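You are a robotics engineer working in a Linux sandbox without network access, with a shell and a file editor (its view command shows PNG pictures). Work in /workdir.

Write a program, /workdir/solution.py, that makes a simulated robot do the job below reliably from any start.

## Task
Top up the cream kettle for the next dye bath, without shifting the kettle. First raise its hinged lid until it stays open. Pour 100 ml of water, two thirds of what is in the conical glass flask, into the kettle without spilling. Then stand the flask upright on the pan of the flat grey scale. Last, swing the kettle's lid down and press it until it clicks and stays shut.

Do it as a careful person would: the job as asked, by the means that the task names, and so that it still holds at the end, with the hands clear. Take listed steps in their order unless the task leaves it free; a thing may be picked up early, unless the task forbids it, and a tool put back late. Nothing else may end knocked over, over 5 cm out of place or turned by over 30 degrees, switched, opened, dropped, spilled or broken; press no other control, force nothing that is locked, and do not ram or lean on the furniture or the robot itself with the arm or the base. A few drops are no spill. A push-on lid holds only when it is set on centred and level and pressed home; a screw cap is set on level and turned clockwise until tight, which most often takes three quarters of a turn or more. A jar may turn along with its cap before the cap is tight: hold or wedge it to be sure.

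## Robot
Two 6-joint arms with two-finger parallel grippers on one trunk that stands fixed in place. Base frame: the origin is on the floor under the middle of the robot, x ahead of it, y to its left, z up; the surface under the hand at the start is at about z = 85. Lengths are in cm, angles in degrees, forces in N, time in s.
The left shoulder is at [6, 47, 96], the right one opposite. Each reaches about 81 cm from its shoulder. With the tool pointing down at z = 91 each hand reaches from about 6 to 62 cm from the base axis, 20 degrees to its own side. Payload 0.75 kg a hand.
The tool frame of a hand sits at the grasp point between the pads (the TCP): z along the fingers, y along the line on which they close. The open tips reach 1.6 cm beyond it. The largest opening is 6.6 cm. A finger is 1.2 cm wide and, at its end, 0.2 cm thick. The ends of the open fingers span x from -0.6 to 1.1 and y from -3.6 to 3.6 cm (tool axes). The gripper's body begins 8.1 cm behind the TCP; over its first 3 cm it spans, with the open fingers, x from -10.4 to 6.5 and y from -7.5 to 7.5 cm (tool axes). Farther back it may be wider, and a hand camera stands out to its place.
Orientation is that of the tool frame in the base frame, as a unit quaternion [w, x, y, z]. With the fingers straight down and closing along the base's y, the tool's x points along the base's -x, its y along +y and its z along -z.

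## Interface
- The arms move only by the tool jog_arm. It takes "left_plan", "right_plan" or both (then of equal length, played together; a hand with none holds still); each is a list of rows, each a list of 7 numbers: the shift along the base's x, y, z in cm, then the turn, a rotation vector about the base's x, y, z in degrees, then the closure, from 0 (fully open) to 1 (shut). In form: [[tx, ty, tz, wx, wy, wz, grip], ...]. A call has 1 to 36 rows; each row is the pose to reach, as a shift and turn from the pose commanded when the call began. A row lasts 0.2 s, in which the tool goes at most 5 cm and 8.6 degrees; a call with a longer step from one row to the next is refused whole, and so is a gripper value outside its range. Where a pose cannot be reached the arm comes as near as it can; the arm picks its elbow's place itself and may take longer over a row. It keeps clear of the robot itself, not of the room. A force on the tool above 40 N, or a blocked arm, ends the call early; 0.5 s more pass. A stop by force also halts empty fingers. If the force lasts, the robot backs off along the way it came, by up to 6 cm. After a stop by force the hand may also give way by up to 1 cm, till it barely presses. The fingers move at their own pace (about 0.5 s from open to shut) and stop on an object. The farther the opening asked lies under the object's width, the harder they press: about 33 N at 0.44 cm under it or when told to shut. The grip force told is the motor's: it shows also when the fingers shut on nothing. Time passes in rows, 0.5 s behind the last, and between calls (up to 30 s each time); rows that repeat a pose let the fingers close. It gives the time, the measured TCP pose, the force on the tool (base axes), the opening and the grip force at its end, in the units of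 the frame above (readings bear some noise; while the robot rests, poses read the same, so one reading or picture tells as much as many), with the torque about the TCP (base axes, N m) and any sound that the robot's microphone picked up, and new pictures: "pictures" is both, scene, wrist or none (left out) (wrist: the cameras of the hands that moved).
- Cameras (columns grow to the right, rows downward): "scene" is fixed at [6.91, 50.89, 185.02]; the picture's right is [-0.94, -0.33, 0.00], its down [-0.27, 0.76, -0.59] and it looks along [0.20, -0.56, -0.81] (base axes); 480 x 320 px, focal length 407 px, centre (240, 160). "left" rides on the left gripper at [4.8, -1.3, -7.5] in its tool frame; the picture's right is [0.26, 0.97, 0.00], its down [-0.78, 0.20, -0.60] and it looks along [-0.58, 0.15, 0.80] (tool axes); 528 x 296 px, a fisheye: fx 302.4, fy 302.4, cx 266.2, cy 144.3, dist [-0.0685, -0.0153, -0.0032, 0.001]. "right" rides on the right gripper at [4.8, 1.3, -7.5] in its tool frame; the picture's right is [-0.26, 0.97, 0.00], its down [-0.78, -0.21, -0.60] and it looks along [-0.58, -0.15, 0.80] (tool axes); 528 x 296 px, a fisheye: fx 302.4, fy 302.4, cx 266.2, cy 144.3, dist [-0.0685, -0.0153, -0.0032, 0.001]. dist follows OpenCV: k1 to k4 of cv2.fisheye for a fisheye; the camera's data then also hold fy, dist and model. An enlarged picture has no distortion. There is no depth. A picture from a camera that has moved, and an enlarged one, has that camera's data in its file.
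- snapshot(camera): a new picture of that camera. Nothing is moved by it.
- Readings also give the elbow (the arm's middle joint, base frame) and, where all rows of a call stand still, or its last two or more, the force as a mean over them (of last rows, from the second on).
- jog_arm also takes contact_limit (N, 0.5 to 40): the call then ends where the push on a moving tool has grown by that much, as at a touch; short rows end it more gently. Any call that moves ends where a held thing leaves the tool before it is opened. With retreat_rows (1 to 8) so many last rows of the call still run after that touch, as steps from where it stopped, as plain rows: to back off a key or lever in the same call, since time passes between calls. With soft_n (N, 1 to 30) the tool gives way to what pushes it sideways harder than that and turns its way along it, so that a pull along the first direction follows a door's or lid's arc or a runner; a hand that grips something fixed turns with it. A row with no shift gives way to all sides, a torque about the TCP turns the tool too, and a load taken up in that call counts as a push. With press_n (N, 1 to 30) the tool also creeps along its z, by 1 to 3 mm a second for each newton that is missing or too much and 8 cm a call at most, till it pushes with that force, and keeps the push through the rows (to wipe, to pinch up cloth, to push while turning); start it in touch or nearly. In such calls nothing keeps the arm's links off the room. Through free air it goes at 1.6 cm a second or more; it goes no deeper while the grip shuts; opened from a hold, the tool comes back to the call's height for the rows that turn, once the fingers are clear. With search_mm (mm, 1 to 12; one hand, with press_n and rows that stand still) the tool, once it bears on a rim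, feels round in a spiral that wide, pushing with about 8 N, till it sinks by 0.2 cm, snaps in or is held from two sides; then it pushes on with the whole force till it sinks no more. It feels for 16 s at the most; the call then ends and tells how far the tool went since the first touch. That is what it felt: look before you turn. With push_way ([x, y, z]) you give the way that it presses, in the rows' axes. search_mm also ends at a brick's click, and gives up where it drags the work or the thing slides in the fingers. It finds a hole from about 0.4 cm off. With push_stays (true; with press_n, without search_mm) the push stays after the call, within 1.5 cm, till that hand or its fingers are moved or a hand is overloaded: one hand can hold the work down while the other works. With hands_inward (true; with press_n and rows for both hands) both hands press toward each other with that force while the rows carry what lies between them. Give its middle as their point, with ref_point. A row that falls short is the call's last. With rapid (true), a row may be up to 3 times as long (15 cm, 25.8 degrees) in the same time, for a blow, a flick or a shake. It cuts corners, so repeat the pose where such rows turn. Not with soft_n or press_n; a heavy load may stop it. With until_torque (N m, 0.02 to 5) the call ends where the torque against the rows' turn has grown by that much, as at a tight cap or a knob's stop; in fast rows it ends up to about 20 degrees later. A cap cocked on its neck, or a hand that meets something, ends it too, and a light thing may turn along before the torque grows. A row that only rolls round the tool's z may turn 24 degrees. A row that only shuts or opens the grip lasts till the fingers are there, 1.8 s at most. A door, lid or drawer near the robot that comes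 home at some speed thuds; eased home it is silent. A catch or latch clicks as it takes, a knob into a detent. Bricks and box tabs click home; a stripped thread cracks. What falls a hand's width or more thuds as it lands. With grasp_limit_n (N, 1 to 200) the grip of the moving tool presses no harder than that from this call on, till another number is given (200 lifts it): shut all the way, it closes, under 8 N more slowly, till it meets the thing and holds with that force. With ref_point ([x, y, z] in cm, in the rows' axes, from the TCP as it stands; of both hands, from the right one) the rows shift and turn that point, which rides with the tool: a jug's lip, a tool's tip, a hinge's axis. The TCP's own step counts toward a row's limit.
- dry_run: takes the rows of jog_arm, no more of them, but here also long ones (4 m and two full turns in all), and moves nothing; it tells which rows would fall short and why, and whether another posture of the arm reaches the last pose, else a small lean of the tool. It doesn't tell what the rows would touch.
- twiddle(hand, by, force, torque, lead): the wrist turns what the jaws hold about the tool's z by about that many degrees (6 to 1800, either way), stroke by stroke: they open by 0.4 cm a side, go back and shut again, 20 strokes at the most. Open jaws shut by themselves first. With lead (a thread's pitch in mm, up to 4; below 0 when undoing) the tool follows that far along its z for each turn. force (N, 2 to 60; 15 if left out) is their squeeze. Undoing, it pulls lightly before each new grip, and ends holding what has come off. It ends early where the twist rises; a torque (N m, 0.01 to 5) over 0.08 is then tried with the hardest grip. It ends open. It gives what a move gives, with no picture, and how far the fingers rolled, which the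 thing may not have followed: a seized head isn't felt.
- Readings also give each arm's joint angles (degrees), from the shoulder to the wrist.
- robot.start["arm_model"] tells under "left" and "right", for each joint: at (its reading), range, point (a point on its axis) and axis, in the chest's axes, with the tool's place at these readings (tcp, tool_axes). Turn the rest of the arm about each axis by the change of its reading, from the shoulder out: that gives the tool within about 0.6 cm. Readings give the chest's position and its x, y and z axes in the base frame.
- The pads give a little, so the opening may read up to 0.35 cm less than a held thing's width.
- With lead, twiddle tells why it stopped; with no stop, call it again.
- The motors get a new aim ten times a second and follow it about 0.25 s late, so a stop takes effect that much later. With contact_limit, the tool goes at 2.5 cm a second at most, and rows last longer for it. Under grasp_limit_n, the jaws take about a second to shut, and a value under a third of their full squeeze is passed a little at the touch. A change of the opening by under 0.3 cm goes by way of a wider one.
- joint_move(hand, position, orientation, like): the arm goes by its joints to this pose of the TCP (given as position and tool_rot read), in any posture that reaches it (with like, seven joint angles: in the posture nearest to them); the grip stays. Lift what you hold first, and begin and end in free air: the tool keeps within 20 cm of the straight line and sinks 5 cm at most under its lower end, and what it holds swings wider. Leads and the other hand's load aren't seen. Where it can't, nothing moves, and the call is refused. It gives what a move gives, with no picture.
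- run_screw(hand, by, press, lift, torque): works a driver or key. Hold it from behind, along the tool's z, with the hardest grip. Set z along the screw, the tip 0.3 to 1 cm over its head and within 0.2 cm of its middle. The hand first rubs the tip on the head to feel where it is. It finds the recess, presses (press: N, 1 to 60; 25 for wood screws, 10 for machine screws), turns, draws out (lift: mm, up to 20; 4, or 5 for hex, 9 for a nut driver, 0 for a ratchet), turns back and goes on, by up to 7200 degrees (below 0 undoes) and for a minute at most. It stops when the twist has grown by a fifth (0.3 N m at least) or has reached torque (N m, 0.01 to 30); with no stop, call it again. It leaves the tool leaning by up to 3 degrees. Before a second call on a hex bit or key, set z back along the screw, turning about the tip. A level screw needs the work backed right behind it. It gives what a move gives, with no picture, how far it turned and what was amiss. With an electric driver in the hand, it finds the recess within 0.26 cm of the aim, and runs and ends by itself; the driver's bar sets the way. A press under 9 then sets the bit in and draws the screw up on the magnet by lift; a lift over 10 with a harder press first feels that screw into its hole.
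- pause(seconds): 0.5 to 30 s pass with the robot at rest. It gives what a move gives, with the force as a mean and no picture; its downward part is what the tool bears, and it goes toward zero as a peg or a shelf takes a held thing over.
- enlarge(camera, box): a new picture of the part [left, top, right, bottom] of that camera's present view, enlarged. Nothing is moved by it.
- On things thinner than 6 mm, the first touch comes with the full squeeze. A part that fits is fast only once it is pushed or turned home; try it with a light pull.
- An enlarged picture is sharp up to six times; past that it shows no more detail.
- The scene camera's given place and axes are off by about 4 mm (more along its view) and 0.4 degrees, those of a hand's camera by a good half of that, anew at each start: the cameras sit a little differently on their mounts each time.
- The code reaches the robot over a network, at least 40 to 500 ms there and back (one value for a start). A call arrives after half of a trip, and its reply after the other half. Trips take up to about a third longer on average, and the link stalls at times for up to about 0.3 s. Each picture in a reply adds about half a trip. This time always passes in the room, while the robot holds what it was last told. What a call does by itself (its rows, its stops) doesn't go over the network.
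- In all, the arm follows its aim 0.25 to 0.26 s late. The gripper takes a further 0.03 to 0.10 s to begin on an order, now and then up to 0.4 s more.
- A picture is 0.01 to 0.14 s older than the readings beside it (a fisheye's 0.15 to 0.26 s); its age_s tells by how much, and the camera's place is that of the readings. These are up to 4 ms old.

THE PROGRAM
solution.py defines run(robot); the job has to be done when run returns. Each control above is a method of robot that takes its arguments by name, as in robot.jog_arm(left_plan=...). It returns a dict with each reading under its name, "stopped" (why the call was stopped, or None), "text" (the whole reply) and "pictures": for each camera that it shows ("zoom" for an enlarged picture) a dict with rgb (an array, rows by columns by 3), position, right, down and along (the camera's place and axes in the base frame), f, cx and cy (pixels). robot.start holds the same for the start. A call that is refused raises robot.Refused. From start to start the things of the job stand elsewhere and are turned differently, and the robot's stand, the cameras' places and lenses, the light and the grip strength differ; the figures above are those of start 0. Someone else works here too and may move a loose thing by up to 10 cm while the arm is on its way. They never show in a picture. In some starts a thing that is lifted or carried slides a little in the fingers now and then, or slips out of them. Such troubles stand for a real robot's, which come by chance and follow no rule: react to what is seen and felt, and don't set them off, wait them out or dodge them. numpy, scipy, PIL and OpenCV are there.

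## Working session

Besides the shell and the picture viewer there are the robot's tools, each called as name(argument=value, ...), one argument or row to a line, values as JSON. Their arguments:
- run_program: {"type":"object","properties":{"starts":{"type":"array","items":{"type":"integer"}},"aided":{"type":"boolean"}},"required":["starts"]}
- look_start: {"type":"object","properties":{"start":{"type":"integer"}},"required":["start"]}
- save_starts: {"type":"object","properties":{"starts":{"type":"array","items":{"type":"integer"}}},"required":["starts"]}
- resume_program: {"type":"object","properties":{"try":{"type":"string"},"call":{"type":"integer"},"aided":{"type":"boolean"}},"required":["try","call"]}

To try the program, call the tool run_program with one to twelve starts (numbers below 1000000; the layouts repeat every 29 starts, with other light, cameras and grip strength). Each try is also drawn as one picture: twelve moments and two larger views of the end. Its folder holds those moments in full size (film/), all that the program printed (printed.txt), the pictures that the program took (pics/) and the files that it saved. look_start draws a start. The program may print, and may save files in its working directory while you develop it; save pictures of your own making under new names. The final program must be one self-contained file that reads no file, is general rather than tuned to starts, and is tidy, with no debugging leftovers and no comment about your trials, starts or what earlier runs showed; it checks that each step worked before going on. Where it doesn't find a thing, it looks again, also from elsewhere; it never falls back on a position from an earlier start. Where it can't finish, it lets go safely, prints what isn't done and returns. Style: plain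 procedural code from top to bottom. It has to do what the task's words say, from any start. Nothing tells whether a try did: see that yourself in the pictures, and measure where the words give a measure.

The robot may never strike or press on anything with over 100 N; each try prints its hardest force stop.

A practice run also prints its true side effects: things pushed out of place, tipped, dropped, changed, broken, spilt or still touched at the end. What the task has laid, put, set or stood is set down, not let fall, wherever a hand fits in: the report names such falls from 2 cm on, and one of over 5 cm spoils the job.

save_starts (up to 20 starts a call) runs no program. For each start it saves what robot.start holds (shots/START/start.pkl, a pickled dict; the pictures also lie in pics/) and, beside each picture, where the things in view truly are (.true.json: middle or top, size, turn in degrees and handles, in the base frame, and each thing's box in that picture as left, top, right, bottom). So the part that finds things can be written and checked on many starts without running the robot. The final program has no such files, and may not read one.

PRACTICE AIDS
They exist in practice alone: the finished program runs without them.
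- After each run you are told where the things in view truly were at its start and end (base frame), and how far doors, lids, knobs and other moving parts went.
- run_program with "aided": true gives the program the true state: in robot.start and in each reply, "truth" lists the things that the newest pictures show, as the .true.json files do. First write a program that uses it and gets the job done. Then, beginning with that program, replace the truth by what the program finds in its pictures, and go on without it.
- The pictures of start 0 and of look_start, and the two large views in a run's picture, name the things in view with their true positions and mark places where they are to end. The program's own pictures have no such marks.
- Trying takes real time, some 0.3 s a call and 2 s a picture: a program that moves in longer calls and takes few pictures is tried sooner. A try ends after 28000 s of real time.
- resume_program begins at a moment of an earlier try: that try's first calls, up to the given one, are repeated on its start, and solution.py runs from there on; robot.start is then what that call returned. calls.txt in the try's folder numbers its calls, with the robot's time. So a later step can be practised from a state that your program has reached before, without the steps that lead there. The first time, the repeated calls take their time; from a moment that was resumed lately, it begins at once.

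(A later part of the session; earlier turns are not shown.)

```bash
cd /workdir && cat src/p1.py src/p2.py
```

```text
"""Top up the kettle from the flask, stand the flask on the scale and shut the lid.

The things are found by fitting their outlines to the pictures. The same fits correct the arms'
joint readings, so all poses below are true poses (4 x 4, cm) and all angles are in degrees.
"""
import itertools

import cv2
import numpy as np
from numpy.linalg import inv, norm
from scipy.spatial.transform import Rotation

UP = np.array([0., 0., 1.])
TABLE = 85.

# The arms. Joints: waist, upper arm (0 is upright), elbow, forearm roll, wrist pitch, wrist roll.
SHOULDER = {'left': np.array([6., 47., 96.]), 'right': np.array([6., -47., 96.])}
SIDE = {'left': -1, 'right': 1}
UPPER_ARM, FOREARM, HAND = 30.59, 30., 19.97
TOOL_AXES = np.array([[0., 0., 1.], [0., 1., 0.], [-1., 0., 0.]])
LOWEST = np.array([-175., -92.7, 5., -175., -105., -175.])
HIGHEST = np.array([175., 81.3, 166.8, 175., 126., 175.])
PARKED = np.array([0., -15., 75., 0., 85., 0.])
OPENING = 6.6

# The things, each in its own frame on the table. Profiles are (radius, height).
KETTLE_WALL = np.array([(7.94, 1.34), (7.91, 2.72), (7.14, 10.), (5.98, 19.57)])  # handle at +x
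LID = np.array([(5.9, 19.6), (5.9, 20.03), (3.56, 20.5), (1.78, 20.65)])
LID_FRONT = -4.28
HINGE = np.array([6.2, 0., 19.9])
KNOB = np.array([-1.28, 0., 22.1])
KNOB_CAP = np.array([(1., -.42), (1.19, -.15), (1.19, .15), (1., .42)])
LID_OPEN, LID_STAYS = 82., 78.  # its stop, and the angle from which it springs there
FLASK_CONE = np.array([(4.19, .4), (1.7, 10.75)])
FLASK_LIP = np.array([(1.77, 14.2), (1.87, 14.35), (1.77, 14.5)])
FLASK_INSIDE = np.array([(4.16, .27), (1.45, 10.1), (1.45, 14.5)])
FLASK_BRIM = np.array([1.87, 14.42])  # where the lip shows as a dark band
FLASK_FOOT = .2  # the height at which the bottom shows as a dark line
SCALE_SIZE = np.array([10.95, 8.45, 1.8])  # half length, half width, height; display at -x
PAN = np.array([1.8, 0., 1.8])
MIDDLE = {'kettle': 14., 'flask': 6., 'scale': 1.8}
RADIUS = {'kettle': 16., 'flask': 10., 'scale': 14.}
GLASS = np.array([(r * np.cos(a), r * np.sin(a), z) for a in np.arange(12) * np.pi / 6
                  for z in np.linspace(0, 14.5, 9) for r in [np.interp(z, *FLASK_CONE.T[::-1])]])
GOOD = {'kettle': .3, 'lid': .27, 'flask': .3, 'scale': .35}  # the least quality of a fit that counts
CLUTTER = 1.2  # the height of small things that may lie on the bench

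# The job.
FULL_ML, POUR_ML = 150., 100.
FIRST_TILT, ML_PER_DEGREE = 92., 7.5  # this tilt leaves a little over a third; what each degree more pours
KNOB_OPENING = 4.6
NECK = 12.2  # the height at which the flask is held
LIFT = 7.

now = {}    # the newest readings, and what the program knows of the job
world = {}  # places (x, y, yaw) of the things, and the errors of the arms and cameras
views = []  # the fits that `world` rests on


# ---------------------------------------------------------------------------------- geometry

def rot(vector):
    return cv2.Rodrigues(np.radians(np.asarray(vector, float)))[0]


def rotvec(matrix):
    return np.degrees(cv2.Rodrigues(np.ascontiguousarray(matrix[:3, :3]))[0].ravel())


def unit(v):
    return v / norm(v, axis=-1, keepdims=True)


def heading(azimuth, elevation=0.):
    a, e = np.radians([azimuth, elevation])
    return np.array([np.cos(a) * np.cos(e), np.sin(a) * np.cos(e), np.sin(e)])


def bearing(v):
    return np.degrees(np.arctan2(v[1], v[0]))


def pose(place=(0, 0, 0), turn=(0, 0, 0)):
    matrix = np.eye(4)
    matrix[:3, :3] = rot(turn) if np.ndim(turn) == 1 else turn
    matrix[:3, 3] = place
    return matrix


def about(point, turn):
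    return pose(point, turn) @ pose(-np.asarray(point))


def apply(matrix, points):
    return points @ matrix[:3, :3].T + matrix[:3, 3]


def axes(z, y):
    return np.column_stack([np.cross(y, z), y, z])


def standing(place):
    return pose([place[0], place[1], TABLE], [0, 0, place[2]])


def drawn_back(tool, by=6.):
    return tool @ pose([0, 0, -by])


def lid_turn(angle):
    return about(HINGE, [0, angle, 0])


def forward(hand, q):
    """The tool's pose, the elbow and the wrist at these joint angles."""
    upper = rot([0, 0, q[0]]) @ rot([0, q[1] - 90, 0])
    fore = upper @ rot([0, q[2], 0])
    tool = fore @ rot([q[3], 0, 0]) @ rot([0, q[4], 0]) @ rot([q[5], 0, 0])
    elbow = SHOULDER[hand] + UPPER_ARM * upper[:, 0]
    wrist = elbow + FOREARM * fore[:, 0]
    return pose(wrist + HAND * tool[:, 0], tool @ TOOL_AXES), elbow, wrist


def inverse(hand, tool):
    """The postures (wrist bent one way or the other) that put the tool at this pose."""
    w = tool[:3, 3] - HAND * tool[:3, 2] - SHOULDER[hand]
    d = norm(w)
    if not 10 < d < UPPER_ARM + FOREARM - .3:
        return []
    bend = np.degrees(np.arccos((d * d - UPPER_ARM ** 2 - FOREARM ** 2) / (2 * UPPER_ARM * FOREARM)))
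    lean = 90 - np.degrees(np.arcsin(w[2] / d)
                           + np.arccos((UPPER_ARM ** 2 + d * d - FOREARM ** 2) / (2 * UPPER_ARM * d)))
    m = (rot([0, 0, bearing(w)]) @ rot([0, lean - 90 + bend, 0])).T @ tool[:3, :3] @ TOOL_AXES.T
    pitch = np.degrees(np.arccos(np.clip(m[0, 0], -1, 1)))
    return [np.array([bearing(w), lean, bend, bearing([-s * m[2, 0], s * m[1, 0]]), s * pitch,
                      bearing([s * m[0, 2], s * m[0, 1]])]) for s in (1, -1)]


def read_joints(hand):
    j, s = now[hand + '_joint angles'], SIDE[hand]
    return np.array([s * j[0], j[1] + 11.3, j[3] - 11.2, s * j[4], j[5], s * j[6]])


def joints(hand):
    return read_joints(hand) + world[hand][6:]


def tool_pose(hand):
    return forward(hand, joints(hand))[0]


# ------------------------------------------------------------------------------------ shapes

def rings(profile, n=72):
    a = np.linspace(0, 2 * np.pi, n, endpoint=False)
    return np.vstack([np.column_stack([r * np.cos(a), r * np.sin(a), np.full(n, z)]) for r, z in profile])


def curve(points, gap, closed=False, flat=None):
    """Evenly spaced edge points along a line: rows of place and direction."""
    flat = points if flat is None else flat
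    if closed:
        points, flat = np.vstack([points, points[:1]]), np.vstack([flat, flat[:1]])
    run = np.r_[0, np.cumsum(norm(np.diff(flat, axis=0), axis=1))]
    at = np.arange(gap / 2, run[-1], gap)
    here, ahead = (np.column_stack([np.interp(at + d, run, c) for c in points.T]) for d in (0, .02))
    return np.hstack([here, ahead - here])


def outline(points, eye, gap):
    """The edge points round a convex body as seen from the eye."""
    sight = points.mean(0) - eye
    seen = (points - eye) @ axes(unit(sight), unit(np.cross(sight, [.3, .9, .1])))
    flat = seen[:, :2] / seen[:, 2:] * norm(sight)
    hull = cv2.convexHull(flat.astype(np.float32), returnPoints=False)[:, 0]
    return curve(points[hull], gap, True, flat[hull])


def corner(u, v):
    """The signed distance from the region where both u and v are below zero."""
    return np.hypot(np.maximum(u, 0), np.maximum(v, 0)) + np.minimum(np.maximum(u, v), 0)


def kettle_gap(points, angle):
    """How far points of the kettle's frame lie outside its body, handle, lid and knob."""
    x, y, z = points.T
    body = corner(np.hypot(x, y) - np.interp(z, *KETTLE_WALL.T[::-1]), z - KETTLE_WALL[-1, 1])
    handle = corner(np.hypot(corner(x - 10.4, abs(z - 11) - 4.8) - 2.2, y) - 1.13, 5 - x)
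    on_lid = apply(lid_turn(-angle), points)
    x, y, z = on_lid.T
    r = np.hypot(x, y)
    lid = corner(np.maximum(r - LID[0, 0], LID_FRONT - x),
                 np.maximum(LID[0, 1] - z, z - np.interp(r, *LID[:0:-1].T)))
    x, y, z = (on_lid - KNOB).T
    return np.min([body, handle, lid, corner(np.hypot(x, y) - 1.19, abs(z) - .42)], axis=0)


def unhidden(edge, eye, angle, reach=24):
    rays = edge[:, None, :3] + unit(eye - edge[:, :3])[:, None] * np.arange(.6, reach, .4)[:, None]
    return edge[kettle_gap(rays.reshape(-1, 3), angle).reshape(len(edge), -1).min(1) > -.18]


def facing(edge, eye):
    return ((eye - edge[:, :3]) * edge[:, :3])[:, :2].sum(1) > 0


def lid_edges(eye, angle):
    lid = rings(LID)
    lid[:, 0] = np.maximum(lid[:, 0], LID_FRONT)
    rim = outline(apply(lid_turn(angle), lid), eye, .4)
    if angle < 10:
        rim = rim[~facing(rim, eye) | (rim[:, 0] < LID_FRONT + .3)]
    knob = outline(apply(lid_turn(angle), rings(KNOB_CAP, 36) + KNOB), eye, .2)
    return unhidden(np.vstack([rim, knob]), eye, angle)


def body_edges(eye, angle):
    wall = outline(rings(KETTLE_WALL), eye, .6)
    wall = wall[(wall[:, 2] < 19.2) & ((wall[:, 0] > -4.2) | (wall[:, 2] < 12))]
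    rim = curve(rings(KETTLE_WALL[-1:]), .4, True)
    rim = rim[facing(rim, eye) & (abs(rim[:, 0] - .6) < 4.8)]
    a = np.radians(np.linspace(-55, 55, 45))
    r = 5.98 + 2.11 * np.exp(-(a / .31) ** 2)
    spout = curve(np.column_stack([-r * np.cos(a), r * np.sin(a), np.full(45, 19.55)]), .4)
    grip = curve(np.array([[6.2, 0, 17.7], [10.4, 0, 18], [12.07, 0, 16.4], [12.57, 0, 14.57],
                           [12.57, 0, 5.9], [11.1, 0, 4], [8, 0, 4]]), .7)
    across = np.hstack([1.13 * unit(np.cross(grip[:, 3:], grip[:, :3] - eye)), 0 * grip[:, 3:]])
    parts = [wall, rim, spout, grip + across, grip - across]
    if eye[0] > -3 and angle < 10:
        barrel = rings([(.35, -1.9), (.35, 1.9)], 16)[:, [0, 2, 1]] + HINGE + [.1, 0, .06]
        parts.append(outline(barrel, eye, .4))
    return unhidden(np.vstack(parts), eye, angle)


def water_profile(ml):
    """Bottom and surface of so much water in the upright flask."""
    z = np.linspace(FLASK_INSIDE[0, 1], 8, 200)
    r = np.interp(z, *FLASK_INSIDE.T[::-1])
    held = np.r_[0, np.cumsum(np.pi * (r[1:] * r[:-1]) * np.diff(z))]
    return np.array([FLASK_INSIDE[0], [np.interp(ml, held, r), np.interp(ml, held, z)]])


def glass_edges(eye, above):
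    cone = outline(rings(FLASK_CONE), eye, .3)
    neck = outline(rings([FLASK_CONE[1], (1.7, 14.)]), eye, .3)
    return np.vstack([cone[(cone[:, 2] > above) & (cone[:, 2] < 10.4)],
                      neck[(neck[:, 2] > 11) & (neck[:, 2] < 13.5)], outline(rings(FLASK_LIP), eye, .25)])


def flask_edges(eye, ml):
    water = water_profile(ml)
    sides = outline(rings(water), eye, .3)
    return np.vstack([curve(rings(water[1:]), .3, True), sides[sides[:, 2] < water[1, 1] - .3],
                      glass_edges(eye, water[1, 1] + .5)])


def held_edges(eye):
    return np.vstack([glass_edges(eye, 0), outline(rings(FLASK_LIP), eye, .1)])


def level_edges(eye, ml):
    water = water_profile(ml)
    return np.vstack([curve(rings(water[1:]), .15, True), glass_edges(eye, water[1, 1] + .5)])


def scale_plate():
    corners = rings([(2., SCALE_SIZE[2]), (2., SCALE_SIZE[2] - .6)], 40)
    return corners + np.sign(corners + 1e-6) * np.r_[SCALE_SIZE[:2] - 2., 0]


def scale_edges(eye):
    z = SCALE_SIZE[2]
    display = np.array([[-9.85, -3, z], [-7.45, -3, z], [-7.45, 3, z], [-9.85, 3, z]])
    return np.vstack([outline(scale_plate(), eye, .6), curve(display, .4, True),
                      curve(rings([(.9, z + .15)]) + [-8.6, -5.5, 0], .4, True)])


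def edges(thing, eye):
    """The edges that a thing shows to an eye, in its own frame and in its present state."""
    if thing == 'kettle':
        return np.vstack([body_edges(eye, now['lid']), lid_edges(eye, now['lid'])])
    return flask_edges(eye, now['ml']) if thing == 'flask' else scale_edges(eye)


# ---------------------------------------------------------------------------------- pictures

def prepare(camera, picture):
    """Adds brightness and colour layers to a picture, and notes where its camera was told to be."""
    rgb = picture['rgb'].astype(np.float32)
    r, g, b = np.log(rgb + 12).transpose(2, 0, 1)
    layers = np.dstack([np.log(rgb.mean(2) + 12), 1.2 * (r - b), 1.2 * (g - (r + b) / 2)])
    told = pose(picture['position'], np.column_stack([picture[k] for k in ('right', 'down', 'along')]))
    pic = dict(picture, camera=camera, layers=cv2.GaussianBlur(layers, (0, 0), .7), mount=told,
               usable=np.pad(np.ones(np.subtract(r.shape, 6), np.uint8), 3))
    if camera != 'scene':
        pic['joints'] = read_joints(camera)
        pic['mount'] = inv(forward(camera, pic['joints'])[0]) @ told
        finger = np.array([[.9, 0, 1.9], [-.9, 0, 1.9], [.9, .6, 1.9], [-1.9, 0, -6], [1.9, 0, -4],
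                           [1.9, 3.2, -3], [1.9, 3.2, -5.5], [-1.9, 3.2, -6]])
        finger[:, 1] += now[camera + '_gripper_width'] / 2 - .15
        for s in (1, -1):
            uv = project(pic, apply(inv(pic['mount']), finger * [1, s, 1]))
            cv2.fillConvexPoly(pic['usable'], cv2.convexHull(np.clip(uv, -9e3, 9e3).astype(np.int32)), 0)
    return pic


def camera_pose(pic, errors):
    e = errors[pic['camera']]
    mount = pose(pic['mount'][:3, 3] + e[:3], rot(e[3:6]) @ pic['mount'][:3, :3])
    return mount if pic['camera'] == 'scene' else forward(pic['camera'], pic['joints'] + e[6:])[0] @ mount


def project(pic, points):
    """Pixels of points that are given in the camera's frame."""
    xy, z = points[..., :2], points[..., 2:]
    if pic.get('model') == 'fisheye':
        r = norm(xy, axis=-1, keepdims=True) + 1e-9
        t = np.minimum(np.arctan2(r, z), 1.45)
        size = t * np.polyval([*pic['dist'][::-1], 1], t * t) / r
    else:
        size = 1 / np.maximum(z, .5)
    return [pic['cx'], pic['cy']] + pic['f'] * xy * size


def sample(image, uv, border=cv2.BORDER_REPLICATE):
    return cv2.remap(image, (uv - .5).astype(np.float32), None, cv2.INTER_LINEAR, borderMode=border)


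def in_picture(pic, seen, edge):
    """The edge points that the picture shows, their pixels and their normals."""
    uv = project(pic, apply(seen, edge[:, :3]))
    along = unit(project(pic, apply(seen, edge[:, :3] + edge[:, 3:])) - uv + 1e-12)
    shown = sample(pic['usable'], uv[None], cv2.BORDER_CONSTANT)[0] > 0
    return edge[shown, :3], uv[shown], along[shown, ::-1] * [1, -1]


def match(pic, uv, normal, reach):
    """How far along its normal each point's best edge lies, and how clear that edge is."""
    steps = np.arange(-reach - 1, reach + 1.01, .5)
    line = uv[:, None] + normal[:, None] * steps[:, None]
    colour = np.mean([sample(pic['layers'], line + normal[:, None, ::-1] * [k, -k]) for k in range(-2, 3)], 0)
    strength = norm(colour[:, 4:] - colour[:, :-4], axis=2)
    before, here, after = strength[:, :-2], strength[:, 1:-1], strength[:, 2:]
    clear = np.where((here > before) & (here >= after), here / (here + .12), 0)
    best = np.arange(len(uv)), (clear * np.exp(-(steps[3:-3] / reach) ** 2)).argmax(1)
    fine = .5 * (before - after)[best] / ((before - 2 * here + after)[best] - 1e-9)
    return steps[3:-3][best[1]] + .5 * np.clip(fine, -1, 1), clear[best]


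def edge_maps(pic):
    """For twelve directions, how clear an edge of that direction lies near each pixel."""
    if 'maps' not in pic:
        dx, dy = cv2.Sobel(pic['layers'], -1, 1, 0) / 4, cv2.Sobel(pic['layers'], -1, 0, 1) / 4
        slopes = [norm(dx * c + dy * s, axis=2) for c, s, _ in map(heading, range(0, 180, 15))]
        pure = [np.maximum(slopes[k] - slopes[k - 6], 0) * pic['usable'] for k in range(12)]
        pic['maps'] = np.array([cv2.GaussianBlur(m / (m + .12), (0, 0), 1.3) for m in pure], np.float32)
    return pic['maps']


def agreement(pic, seen, edge):
    """How well the picture's edges agree with these."""
    _, uv, normal = in_picture(pic, seen, edge)
    way = np.round(bearing(normal.T) / 15).astype(int) % 12
    return edge_maps(pic)[way, uv[:, 1].astype(int), uv[:, 0].astype(int)].sum() / (len(uv) + 20)


def slide(pic, guesses, shape, span):
    """Slides each guessed pose over the picture by up to span pixels; gives the best."""
    maps = np.pad(edge_maps(pic), ((0, 0), (span, span), (span, span)))
    best = -1, guesses[0]
    for seen in guesses:
        edge = shape(inv(seen)[:3, 3])
        _, uv, normal = in_picture(pic, seen, edge)
        score = np.zeros((2 * span + 1,) * 2)
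        for (u, v), k in zip(uv.astype(int), np.round(bearing(normal.T) / 15).astype(int) % 12):
            score += maps[k, v:v + 2 * span + 1, u:u + 2 * span + 1]
        score /= np.sqrt(len(edge))
        if score.max() > best[0]:
            dv, du = np.subtract(np.unravel_index(score.argmax(), score.shape), span)
            best = score.max(), pose(turn=np.degrees([-dv, du, 0]) / pic['f']) @ seen
    return best[1]


def nudge(step, middle):
    return pose(step[:3]) @ about(middle * UP, step[3:])


def difference(a, b, middle):
    """The step that nudges pose a to pose b."""
    d = inv(a) @ b
    return np.r_[apply(d, middle * UP) - middle * UP, rotvec(d)]


def fit(pic, seen, shape, middle, slack, reaches=(8, 5, 3, 2.5)):
    """Fits a shape's pose in the camera's frame to the picture's edges, within about this slack."""
    start, prior = seen, np.diag(1 / np.square(slack))
    for reach in reaches:
        edge = shape(inv(seen)[:3, 3])
        points, uv, normal = in_picture(pic, seen, edge)
        if len(points) < 30:
            return dict(seen=seen, quality=0.)
        offset, clear = match(pic, uv, normal, reach)
        slope = np.column_stack([((project(pic, apply(seen, points + d)) - uv) * normal).sum(1) * 100
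                                 for d in np.eye(3) / 100])
        slope = np.hstack([slope, np.radians(np.cross(points - middle * UP, slope))])
        pull, step = prior @ difference(seen, start, middle), np.zeros(6)
        for _ in range(6):
            weight = clear ** 2 / (1 + ((slope @ step - offset) / max(.7, reach / 4)) ** 2)
            sure = (slope.T * weight) @ slope
            step = np.linalg.solve(sure + prior, slope.T @ (weight * offset) + pull)
        seen = seen @ nudge(step, middle)
    miss = offset - slope @ step
    return dict(seen=seen, sure=sure, rest=np.linalg.solve(sure + prior / 50, slope.T @ (weight * miss)),
                quality=np.mean(clear * np.exp(-(miss / 1.5) ** 2)) * min(1, 2.5 * len(points) / len(edge)))


def misfit(view, guess):
    seen = inv(camera_pose(view, guess)) @ standing(guess[view['place']])
    return view['weight'] @ (difference(view['seen'], seen, view['middle']) - view['rest'])


def remember(pic, thing, found):
    """Adds a fit to the views, and works out the places and errors that suit all views best."""
    shape_error = np.diag(np.square([.04, .04, .04, .15, .15, .3]))
    values, vectors = np.linalg.eigh(inv(inv(found['sure'] / 2 + 1e-6 * np.eye(6)) + shape_error))
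    views.append(dict(found, place=thing, middle=MIDDLE[thing], camera=pic['camera'], mount=pic['mount'],
                      joints=pic.get('joints'), weight=(vectors * np.sqrt(abs(values))).T))
    spread = {'scene': [.5] * 3 + [.3] * 3, 'left': [.18] * 3 + [.2] * 3 + [2.5] * 6}
    spread['right'] = spread['left']
    ends = np.cumsum([len(v) for v in world.values()])
    columns = {name: np.arange(end - len(world[name]), end) for name, end in zip(world, ends)}
    prior = np.concatenate([1 / np.square(spread.get(name, [30.] * 3)) for name in world])
    for trust in (30, 10, 4, 4):
        total = np.diag(prior)
        pull = -prior * np.concatenate([v * (name in spread) for name, v in world.items()])
        for view in views:
            miss, slope = misfit(view, world), np.zeros((6, len(prior)))
            for name in (view['camera'], view['place']):
                for column, d in zip(columns[name], np.eye(len(world[name])) / 50):
                    slope[:, column] = 50 * (misfit(view, {**world, name: world[name] + d}) - miss)
            weight = 1 / (1 + (norm(miss) / trust) ** 2)
            total += weight * slope.T @ slope
            pull -= weight * slope.T @ miss
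        step = np.linalg.solve(total, pull)
        for name in world:
            world[name] = world[name] + step[columns[name]]


def forget(thing):
    """A thing has left its place. Its old views still tell of the arms' errors."""
    if thing in world:
        former = f'{thing} before view {len(views)}'
        world[former] = world.pop(thing)
        for view in views:
            if view['place'] == thing:
                view['place'] = former


def blob(thing, eye):
    """The border of the patch by which a thing stands out from the bench."""
    if thing == 'kettle':
        wall = outline(rings(KETTLE_WALL), eye, 1.5)
        rim = outline(rings(KETTLE_WALL[-1:]), eye, 1.) * [1, 1, 1, -1, -1, -1]
        return np.vstack([wall[wall[:, 2] < 19], rim[unit(rim[:, :2]) @ unit(eye[:2]) > .3]])
    if thing == 'flask':
        return outline(rings(water_profile(now['ml'])), eye, .6)
    return outline(scale_plate(), eye, 1.5)


def candidates(pic, thing):
    """The likeliest places on the bench: the kettle is lighter than it, water and scale are greyer."""
    camera = camera_pose(pic, world)
    layer = cv2.GaussianBlur(pic['layers'] @ np.float32([1, 0, 0] if thing == 'kettle' else [.4, -1, 0]),
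                             (0, 0), .8)
    gap, band = (.5, .5) if thing == 'flask' else (1., 1.)
    grid = np.array([[x, y, 0] for x in np.arange(-4, 4, gap) for y in np.arange(-4, 4, gap)])
    found = []
    for x, y, yaw in itertools.product(range(20, 70, 8), range(-60, 61, 8),
                                       range(-90, 90, 10) if thing == 'scale' else [0]):
        seen = inv(camera) @ standing([x, y, yaw])
        points, _, normal = in_picture(pic, seen, border := blob(thing, inv(seen)[:3, 3]))
        if len(points) < .6 * len(border):
            continue
        uv = project(pic, apply(seen, points + (grid @ rot([0, 0, yaw]))[:, None]))
        out = normal * band * pic['f'] / norm(seen[:3, 3])
        contrast = np.tanh((sample(layer, uv - out) - sample(layer, uv + out)) / .25)
        score = contrast.mean(1) - .5 * contrast.std(1)
        found.append((score.max(), *(grid[score.argmax()] + [x, y, yaw])))
    places = []
    for _, *place in sorted(found, reverse=True):
        if len(places) < 4 and all(norm(np.subtract(place, other)[:2]) > 4 for other in places):
            places.append(np.array(place))
    return places
```

```bash
cd /workdir && cat src/p3.py src/p4.py
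```

```text
# -------------------------------------------------------------------------------------- room

def arm_balls(hand, q, opening):
    """Balls (x, y, z, radius) that cover the arm. The first four are the ends of the fingers."""
    tool, elbow, wrist = forward(hand, q)
    finger = [(.2, .2, .9, .8), (0, .5, -1.2, .7), (0, .8, -2.8, 1.1), (0, 1.3, -4.6, 1.6), (0, 1.6, -6.8, 1.9)]
    balls = np.array([(x, s * (opening / 2 + y), z, r) for x, y, z, r in finger for s in (1, -1)] + [
        (0, 5.3, -9.8, 2.5), (0, -5.3, -9.8, 2.5), (0, 2.6, -9.8, 2.8), (0, -2.6, -9.8, 2.8),
        (5.3, 1.3 * SIDE[hand], -8.2, 1.5), (3.5, 0, -9.8, 1.8), (-4.5, 0, -10.5, 2.2), (-7.8, 0, -10.4, 3.1),
        (0, 0, -13.5, 3.5), (0, 0, -17, 3.5), (0, 0, -20, 4)])
    balls[:, :3] = apply(tool, balls[:, :3])
    return np.vstack([balls, np.c_[np.linspace(wrist, elbow, 8)[1:], np.full(7, 4.)]])


def self_gap(hand, q):
    """How far the hand keeps from its own arm's base and upper arm, as the robot reckons it."""
    read = q - world[hand][6:]
    balls, upper = arm_balls(hand, read, OPENING)[:20], unit(forward(hand, read)[1] - SHOULDER[hand])
    off = balls[:, :3] - SHOULDER[hand]
    return (np.minimum(corner(norm(off[:, :2], axis=1), off[:, 2]),
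                       norm(off - np.maximum(off @ upper, 0)[:, None] * upper, axis=1)) - balls[:, 3]).min() - 6


def clearance(hand, q, opening=OPENING, lid=None, at=None, hold=None):
    """The least gap between the arm, with the flask that it holds, and all that is round it.

    at names a thing that the hand is taking hold of; hold is the tool's pose in the held flask's frame.
    """
    balls = arm_balls(hand, q, opening)
    x, y, z, r = balls.T
    gaps = [z - r - TABLE - CLUTTER * (1 if at == 'flask' or hold is not None else 2),
            np.maximum(68 - x, z - 120) - r, np.hypot(x + 3, y) - r - 6]
    if q[2] > 110:
        gaps.append(self_gap(hand, q))
    if 'flask' in world and hold is None and at != 'flask':
        gaps.append(corner(np.hypot(x - world['flask'][0], y - world['flask'][1]) - 4.2, z - TABLE - 16.5) - r)
    if 'kettle' in world:
        if hold is not None:
            glass = apply(forward(hand, q)[0] @ inv(hold), GLASS)
            balls = np.vstack([balls, np.c_[glass, np.zeros(len(glass))]])
        balls = balls[4:] if at == 'kettle' else balls
        near = apply(inv(standing(world['kettle'])), balls[:, :3])
        gaps.append(np.minimum(kettle_gap(near, now['lid'] if lid is None else lid),
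                               norm(near - [-6.3, 0, 17.7], axis=1) - 2.4) - balls[:, 3])
    return min(gap.min() for gap in gaps)


def comfortable(q):
    """Away from the joints' stops and from the postures in which the tool is hard to steer."""
    return min((q - LOWEST).min(), (HIGHEST - q).min()) > 6 and q[2] > 18 and 13 < abs(q[4]) < 112


def between(a, b, step=2., turn=5.):
    """Poses on the straight way from a to b, b included."""
    twist = rotvec(b[:3, :3] @ a[:3, :3].T)
    n = int(max(norm(b[:3, 3] - a[:3, 3]) / step, norm(twist) / turn)) + 1
    return [pose(a[:3, 3] + (b - a)[:3, 3] * s, rot(twist * s) @ a[:3, :3]) for s in np.arange(1, n + 1) / n]


def trace(hand, q, poses, strict=True):
    """The joint angles that go on from q through these poses, or None."""
    path = []
    for tool in poses:
        postures = [p for p in inverse(hand, tool) if p[4] * q[4] > 0]
        if not postures or abs(postures[0] - q).max() > 60 or strict and not comfortable(postures[0]):
            return None
        q = postures[0]
        path.append(q)
    return path


def route(hand, start, goal, gap):
    """Corners of a way through joint space that keeps this gap, or None."""
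    ends = [(q, clearance(hand, q) - .3) for q in (start, goal)]

    def free(a, b):
        return all(clearance(hand, q) > min(gap, *(c + abs(q - end).max() / 30 for end, c in ends))
                   for q in np.linspace(a, b, int(abs(b - a).max() / 4) + 2))

    if free(start, goal):
        return [goal]
    dice = np.random.default_rng(0)
    for wide in np.linspace(.3, 2.5, 500):
        shift = dice.normal([0, -12, -8, 0, 0, 0], [18, 15, 18, 25, 25, 25]) * wide
        for shares in ([.5], [.1, .9]):
            corners = [start + (goal - start) * s + shift for s in shares] + [goal]
            if all(comfortable(q) and clearance(hand, q) > gap for q in corners[:-1]) and all(
                    free(a, b) for a, b in zip([start] + corners, corners)):
                return corners
    return None


# ------------------------------------------------------------------------------------ moving

def call(name, **arguments):
    reply = getattr(now['robot'], name)(**arguments)
    now.update({key: value for key, value in reply.items() if value is not None})
    now['clicked'] |= 'click' in reply['text']
    return reply


def need(condition, complaint):
    if not condition:
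        raise RuntimeError(complaint)


def lag(hand, q, way):
    """How far the joints trail their command, by friction and weight, when they go this way."""
    tool, elbow, wrist = forward(hand, q)
    upper, fore, grasp = np.array([elbow - SHOULDER[hand], wrist - elbow, tool[:3, 2]]) @ heading(q[0])
    on_elbow = .111 * fore + .63 * grasp
    on_shoulder = on_elbow + .203 * upper
    return (way * np.array([.24, .55 + .11 * abs(on_shoulder), .58, .33, .38, .28])
            - [0, .22 * on_shoulder, .12 * on_elbow, 0, 0, 0])


def hop(hand, aim):
    """A joint move to the posture with these readings. Tells whether the arm got there."""
    tool, s = forward(hand, aim)[0], SIDE[hand]
    like = np.array([s * aim[0], aim[1] - 11.3, 0, aim[2] + 11.2, s * aim[3], aim[4], s * aim[5]])
    turn = np.roll(Rotation.from_matrix(tool[:3, :3]).as_quat(), 1)
    try:
        reply = call('joint_move', hand=hand, position=tool[:3, 3].tolist(), orientation=turn.tolist(),
                     like=like.tolist())
    except now['robot'].Refused:
        return False
    now[hand + ' aim'] = read_joints(hand) if reply['stopped'] else aim
    return not reply['stopped']


def travel(hand, goal, gap=4.):
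    """Takes the empty hand to a posture by short joint moves. Tells whether it got there."""
    corners = route(hand, joints(hand), goal, gap)
    if corners is None:
        return False
    now[hand + ' lead'] = np.zeros((3, 6))
    for a, b in zip([joints(hand)] + corners, corners):
        for q in np.linspace(a, b, int((abs(b - a) / [30, 25, 30, 60, 45, 90]).max()) + 2)[1:]:
            aim = q - world[hand][6:] + lag(hand, q, np.sign(b - a))
            aim[4] = np.copysign(max(abs(aim[4]), 10), aim[4])
            if not (hop(hand, aim) or drive(hand, np.linspace(joints(hand), q, 12)[1:])):
                return False
    return True


def park(hand):
    need(travel(hand, PARKED) or travel(hand, PARKED, 2.), f'the {hand} arm found no way back')


def drive(hand, path, free=True):
    """Moves through true joint angles, a row each, leading every joint by its lag.

    After a move through free air, what the joints missed goes into their next lead.
    Tells whether the move ran to its end.
    """
    q, way, lead = joints(hand), np.zeros(6, int), now[hand + ' lead']
    aims = [now[hand + ' aim']]
    for target in path:
        moves = abs(target - q) > .06
        way, q = np.where(moves, np.sign(target - q), way).astype(int), np.where(moves, target, q)
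        aim = np.where(way, q - world[hand][6:] + lag(hand, q, way) + lead[way, range(6)], aims[-1])
        rows = len(between(forward(hand, aims[-1])[0], forward(hand, aim)[0], 4.5, 8))
        aims += list(np.linspace(aims[-1], aim, rows + 1)[1:])
    for first in range(0, len(aims) - 1, 36):
        start, *tools = [forward(hand, aim)[0] for aim in aims[first:first + 37]]
        plan = [[*(tool - start)[:3, 3], *rotvec(tool @ inv(start)), now[hand + ' grip']] for tool in tools]
        reply = call('jog_arm', **{hand + '_plan': np.array(plan).tolist()})
        now[hand + ' aim'] = aims[first + len(plan)]
        if reply['stopped'] or 'out of reach' in reply['text']:
            now[hand + ' aim'] = read_joints(hand) + (0 if reply['stopped'] else lag(hand, q, 0))
            return False
    if free:
        missed = lead[way, range(6)] + q - joints(hand)
        lead[way, range(6)] = np.clip(missed, -1, 1)
        now[hand + ' aim'] = now[hand + ' aim'] - (missed - lead[way, range(6)])
    return True


def move(hand, tool, step=2., free=True):
    """Moves the tool in a straight line to this pose. Tells whether the move ran to its end."""
    path = trace(hand, joints(hand), between(tool_pose(hand), tool, step), strict=False)
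    need(path, f'the {hand} arm cannot reach on')
    return drive(hand, path, free)


def settle(hand, tool, within=.12):
    """Corrects a small miss of the tool's pose."""
    for _ in range(3):
        miss = difference(tool, tool_pose(hand), 0)
        if norm(miss[:3]) < within and norm(miss[3:]) < 5 * within or not move(hand, tool):
            break


def grip(hand, opening, **options):
    now[hand + ' grip'] = 1 - opening / OPENING
    return call('jog_arm', **{hand + '_plan': [[0] * 6 + [now[hand + ' grip']]] * 3}, **options)


# ----------------------------------------------------------------------------------- looking

def photograph(camera, point=None, radius=None):
    """A new picture, enlarged round a point if one is given. The arms are blanked in the scene's."""
    if point is None:
        pic = prepare(camera, call('snapshot', camera=camera)['pictures'][camera])
        now[camera + ' picture'] = pic
    else:
        whole = now[camera + ' picture']
        at = apply(inv(camera_pose(whole, world)), point)
        size = np.array(whole['usable'].shape[::-1])
        half = size / 2 * np.clip(2 * radius * whole['f'] / norm(at) / size[1], 1 / 6, .98)
        centre = np.clip(project(whole, at), half, size - half)
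        box = np.r_[centre - half, centre + half].astype(int).tolist()
        pic = prepare(camera, call('enlarge', camera=camera, box=box)['pictures']['zoom'])
    if camera == 'scene':
        for hand in SIDE:
            balls = arm_balls(hand, joints(hand), now[hand + '_gripper_width'])
            at = apply(inv(camera_pose(pic, world)), balls[:, :3])
            for uv, r in zip(project(pic, at), (balls[:, 3] + .5) * pic['f'] / np.maximum(at[:, 2], 10)):
                cv2.circle(pic['usable'], np.clip(uv, -9e3, 9e3).astype(int).tolist(), int(r), 0, -1)
    return pic


def calibrated(camera):
    return camera == 'scene' or sum(view['camera'] == camera for view in views) >= 3


def examine(pic, thing, place, turns=(0,), span=14):
    """Fits a thing near a place, trying these turns of it. The fit also tells the place found."""
    def shape(eye):
        return edges(thing, eye)

    camera = camera_pose(pic, world)
    rolls, slack = [0], [1.5, 1.5, .4, .5, .5, 6]
    if not calibrated(pic['camera']):
        rolls, span, slack = range(-8, 9, 2), 45, [2, 2, 2, 4, 4, 6]
    guesses = [pose(turn=[0, 0, roll]) @ inv(camera) @ standing(place + [0, 0, turn])
               for roll in rolls for turn in turns]
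    seen = slide(pic, guesses, shape, span)
    found = fit(pic, seen, shape, MIDDLE[thing], slack)
    there = camera @ found['seen']
    middle = apply(there, MIDDLE[thing] * UP)
    sight = middle - camera[:3, 3]
    middle += sight * np.clip((TABLE + MIDDLE[thing] - middle[2]) / min(sight[2], -1), -.1, .1)
    return dict(found, at=np.r_[middle[:2], bearing(there[:, 0])])


def search(camera, thing):
    """Looks for a thing all over a camera's view of the bench, and notes it if it is found."""
    whole = photograph(camera)
    turns = {'kettle': range(0, 360, 8), 'scale': (-6, 0, 6, 174, 180, 186), 'flask': (0,)}[thing]
    for place in candidates(whole, thing):
        pic = photograph(camera, apply(standing(place), MIDDLE[thing] * UP), RADIUS[thing]) \
            if camera == 'scene' else whole
        found = examine(pic, thing, place, turns, 40)
        if found['quality'] > GOOD[thing]:
            forget(thing)
            world[thing] = found['at']
            remember(pic, thing, found)
            return True
    return False


def camera_postures(hand, target, wishes, gap):
    """Postures that turn the hand's camera to a target from (azimuth, elevation, distance, roll)."""
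    postures = []
    for azimuth, elevation, distance, roll in wishes:
        along = -heading(bearing(SHOULDER[hand] - target) + azimuth, elevation)
        camera = pose(target - distance * along,
                      axes(along, np.cross(along, unit(np.cross(along, UP)))) @ rot([0, 0, roll]))
        postures += [q for q in inverse(hand, camera @ inv(now[hand + ' picture']['mount']))
                     if comfortable(q) and max(abs(q[3]), abs(q[5])) < 125 and clearance(hand, q) > gap]
    return postures


def find(thing):
    """Looks for a thing with the scene camera, and then from the hands."""
    if search('scene', thing):
        return
    forget(thing)
    for hand in (['right', 'left'] if thing == 'flask' else ['left', 'right']):
        travel(hand, PARKED - [25 * SIDE[hand], 0, 0, 0, 0, 0])
        if search('scene', thing):
            return
        for swing in (0, 25, 50):
            if travel(hand, PARKED + [swing * SIDE[hand], 0, -10, 0, 0, 0]) and search(hand, thing):
                return
        travel(hand, PARKED)
    need(False, f'the {thing} was not found')


def has_moved(thing, hand=None, touched=False):
    """Checks on a thing with the hand's camera, else the scene's, and notes its place anew if it has moved.

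    Gives None where it cannot be seen.
    """
    cameras = [hand, 'scene'] if hand else ['scene']
    for camera in cameras:
        middle = apply(standing(world[thing]), MIDDLE[thing] * UP)
        pic = photograph(camera) if camera == hand else photograph(camera, middle, RADIUS[thing])
        found = examine(pic, thing, world[thing])
        if found['quality'] > GOOD[thing]:
            change = found['at'] - world[thing]
            moved = norm(change[:2]) > .8 or thing != 'flask' and abs((change[2] + 180) % 360 - 180) > 4
            if moved or touched:
                forget(thing)
                world[thing] = found['at']
            if moved or touched or camera == hand:
                remember(pic, thing, found)
            return bool(moved)
    before = world[thing]
    if any(search(camera, thing) for camera in cameras[::-1]):
        return bool(norm((world[thing] - before)[:2]) > .8)
    return None


def calibrate(hand, thing, count):
    """Views a thing from postures that differ widely, which tells the errors of the arm's readings."""
    wishes = list(itertools.product(range(-75, 76, 25), (25, 40, 55), (26, 34), (-70, -35, 0, 35, 70)))
    tried = [view['joints'] for view in views if view['camera'] == hand]
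    goal = len(tried) + count
    for _ in range(2 * count + 2):
        if sum(view['camera'] == hand for view in views) >= goal:
            return
        gap, here = 4. if calibrated(hand) else 7., joints(hand)
        postures = camera_postures(hand, apply(standing(world[thing]), MIDDLE[thing] * UP), wishes, gap)
        need(postures, f'the {hand} hand cannot look at the {thing}')
        weights = np.array([2, 2, 1.5, 1, 1, .7])
        q = max(postures, key=lambda q: min([110] + [norm((q - other) * weights) for other in tried])
                - .5 * abs(q - here).max())
        tried.append(q)
        if travel(hand, q, gap):
            call('pause', seconds=.5)
            has_moved(thing)
            pic = photograph(hand)
            found = examine(pic, thing, world[thing], span=30)
            if found['quality'] > GOOD[thing]:
                remember(pic, thing, found)
    need(calibrated(hand), f'the {hand} camera does not show the {thing}')


# ----------------------------------------------------------------------------------- the lid

def on_knob(hold, angle, off=0):
    return pose(np.zeros(3) + off) @ standing(world['kettle']) @ lid_turn(angle) @ hold


def lid_plan(hand, first, last):
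    """The easiest way to pinch the knob and swing the lid: its cost, the hold and the first posture."""
    best = np.inf, None, None
    angles = np.linspace(first, last, 9)
    for azimuth, slope in itertools.product(range(0, 360, 5), (18, 13, 28, 45)):
        turn = axes(-heading(azimuth, slope), heading(azimuth + 90))
        hold = pose(KNOB - .1 * UP - turn @ [.25, 0, .7], turn)
        swing = [on_knob(hold, angle) for angle in angles]
        for q in inverse(hand, drawn_back(swing[0])):
            path = trace(hand, q, [drawn_back(swing[0]), *swing, drawn_back(swing[-1])])
            if not path:
                continue
            cost = (abs(np.diff(path[1:-1], axis=0)).sum(0) @ [1, 1, 1, 1, 1, .5] + .1 * abs(q - PARKED).sum()
                    + 8 * max(18 - slope, 0) + 2 * max(45 - min(p[2] for p in path), 0))
            if cost < best[0] and all(clearance(hand, p, 4.6, angle, at='kettle') > .9
                                      for p, angle in zip(path, [first, *angles, last])):
                best = cost, hold, q
    return best


def lid_in_scene():
    """About how far the scene camera sees the lid stand open, or None."""
    pic = photograph('scene', apply(standing(world['kettle']), 21 * UP), 17)
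    seen = inv(camera_pose(pic, world)) @ standing(world['kettle'])
    body = fit(pic, seen, lambda eye: body_edges(eye, now['lid']), MIDDLE['kettle'], [.3] * 3 + [.4] * 3, (5, 3))
    angles = np.arange(-1., 90)
    scores = [agreement(pic, body['seen'], lid_edges(inv(body['seen'])[:3, 3], angle)) for angle in angles]
    return angles[np.argmax(scores)] if max(scores) > 1.8 * np.median(scores) else None


def see_knob(hand, angles, off=0):
    """Fits the lid, from each of these angles, to the hand's picture.

    Gives the lid's angle and how far the knob lies from its reckoned place at that angle, or None.
    """
    pic = photograph(hand)
    camera, kettle = camera_pose(pic, world), standing(world['kettle'])
    fits = {angle: fit(pic, inv(camera) @ pose(np.zeros(3) + off) @ kettle, lambda eye: lid_edges(eye, angle),
                       KNOB[2], [.2] * 3 + ([1, 3, 1] if angle else [.2] * 3), (12, 8, 5, 3))
            for angle in angles}
    angle = max(fits, key=lambda angle: fits[angle]['quality'])
    if fits[angle]['quality'] < GOOD['lid']:
        return None
    lid = camera @ fits[angle]['seen'] @ lid_turn(angle)
    if angle > 0:
        x, _, z = (inv(kettle) @ lid)[:3, 2]
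        angle = min(bearing([z, x]), LID_OPEN)
    return angle, apply(lid, KNOB) - apply(kettle @ lid_turn(angle), KNOB)


def note_lid(hand):
    """Looks whether the lid is shut or how far it stands open. Tells whether that could be seen."""
    seen = see_knob(hand, (0, 70, 74, 78, 82))
    angle = seen[0] if seen else lid_in_scene()
    if angle is not None:
        now['lid'] = 0. if angle < 35 else min(angle, LID_OPEN)
    return angle is not None


def pinched(hand):
    return 1.8 < now[hand + '_gripper_width'] < 2.6


def pinch_knob(hand, hold):
    """Centres the open fingers on the knob by sight and shuts them. Gives the knob's offset, or None."""
    off = np.zeros(3)
    for back in (2.5, 0, 0, 0, 0, 0):
        tool = drawn_back(on_knob(hold, now['lid'], off), back)
        if not move(hand, tool):
            return None
        settle(hand, tool, .3 if back else .12)
        seen = see_knob(hand, [now['lid'] + d for d in ((0, -3, 3) if now['lid'] else (0,))], off)
        if not seen:
            return None
        now['lid'], off = seen
        if (abs(difference(on_knob(hold, *seen), tool_pose(hand), 0)[:3]) < [.17, .1, .3]).all():
            break
    grip(hand, 0, grasp_limit_n=10)
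    return off if pinched(hand) else None


def swing(hand, last, off):
    """Swings the pinched lid to this angle. Gives the tool's pose on the lid."""
    hold = inv(on_knob(np.eye(4), now['lid'], off)) @ tool_pose(hand)
    angles = np.linspace(now['lid'], last, int(abs(last - now['lid']) / 3) + 2)[1:]
    path = trace(hand, joints(hand), [on_knob(hold, angle, off) for angle in angles], strict=False)
    need(path, f'the {hand} arm cannot follow the lid')
    drive(hand, path, free=False)
    now['lid'] = last
    return hold


def let_go_of_knob(hand):
    """Opens the fingers and draws back. Tells whether the lid could be seen from there."""
    grip(hand, KNOB_OPENING)
    move(hand, drawn_back(tool_pose(hand)))
    call('pause', seconds=1.)
    return note_lid(hand)


def take_knob(last):
    """Pinches the knob for a swing to this angle. Gives the hand and the knob's offset."""
    for _ in range(5):
        first = now['lid']
        hand = min(SIDE, key=lambda hand: lid_plan(hand, first, last)[0] + 60 * (hand == 'right'))
        if hand != now.get('lid hand', hand):
            park(now['lid hand'])
        now['lid hand'] = hand
        if not any(view['camera'] == hand and view['place'].startswith('kettle') for view in views):
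            calibrate(hand, 'kettle', 4)
        _, hold, q = lid_plan(hand, first, last)
        need(hold is not None, 'neither hand can reach the knob of the lid')
        grip(hand, KNOB_OPENING)
        if travel(hand, q, 3.):
            call('pause', seconds=.5)
            note_lid(hand)
            if not has_moved('kettle', hand) and abs(now['lid'] - first) < 12:
                off = pinch_knob(hand, hold)
                if off is not None:
                    return hand, off
                let_go_of_knob(hand)
                park(hand)
        has_moved('kettle', touched=True)
    need(False, 'the knob of the lid could not be pinched')


def open_lid():
    """Swings the lid up to just short of its stop, where pulling on would drag the kettle."""
    for _ in range(3):
        hand, off = take_knob(LID_OPEN)
        swing(hand, max(now['lid'], 76), off)
        for _ in range(3):
            call('pause', seconds=.5)
            now['lid'], off = see_knob(hand, (70, 74, 78, 82), off) or (now['lid'], off)
            if now['lid'] > LID_STAYS + .5 or not pinched(hand):
                break
            swing(hand, LID_OPEN - 1, off)
        seen = let_go_of_knob(hand)
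        park(hand)
        has_moved('kettle', touched=True)
        if seen and now['lid'] > LID_STAYS:
            now['clicked'] = False
            return
    need(False, 'the lid does not stay open')


def shut_lid():
    """Swings the lid down and presses on, a little at a time, till its catch clicks."""
    for _ in range(3):
        hand, off = take_knob(0)
        if now['lid'] > 0:
            now['clicked'] = False
        hold = swing(hand, min(now['lid'], 5), off)
        for depth in np.arange(0, 2.1, .4):
            move(hand, pose(-depth * UP) @ on_knob(hold, 0, off), step=.25, free=False)
            if now['clicked']:
                break
        now['lid'] = 0.
        seen = let_go_of_knob(hand)
        park(hand)
        if seen and now['lid'] == 0 and now['clicked']:
            return
        has_moved('kettle', touched=True)
    need(False, 'the lid did not click shut')
```

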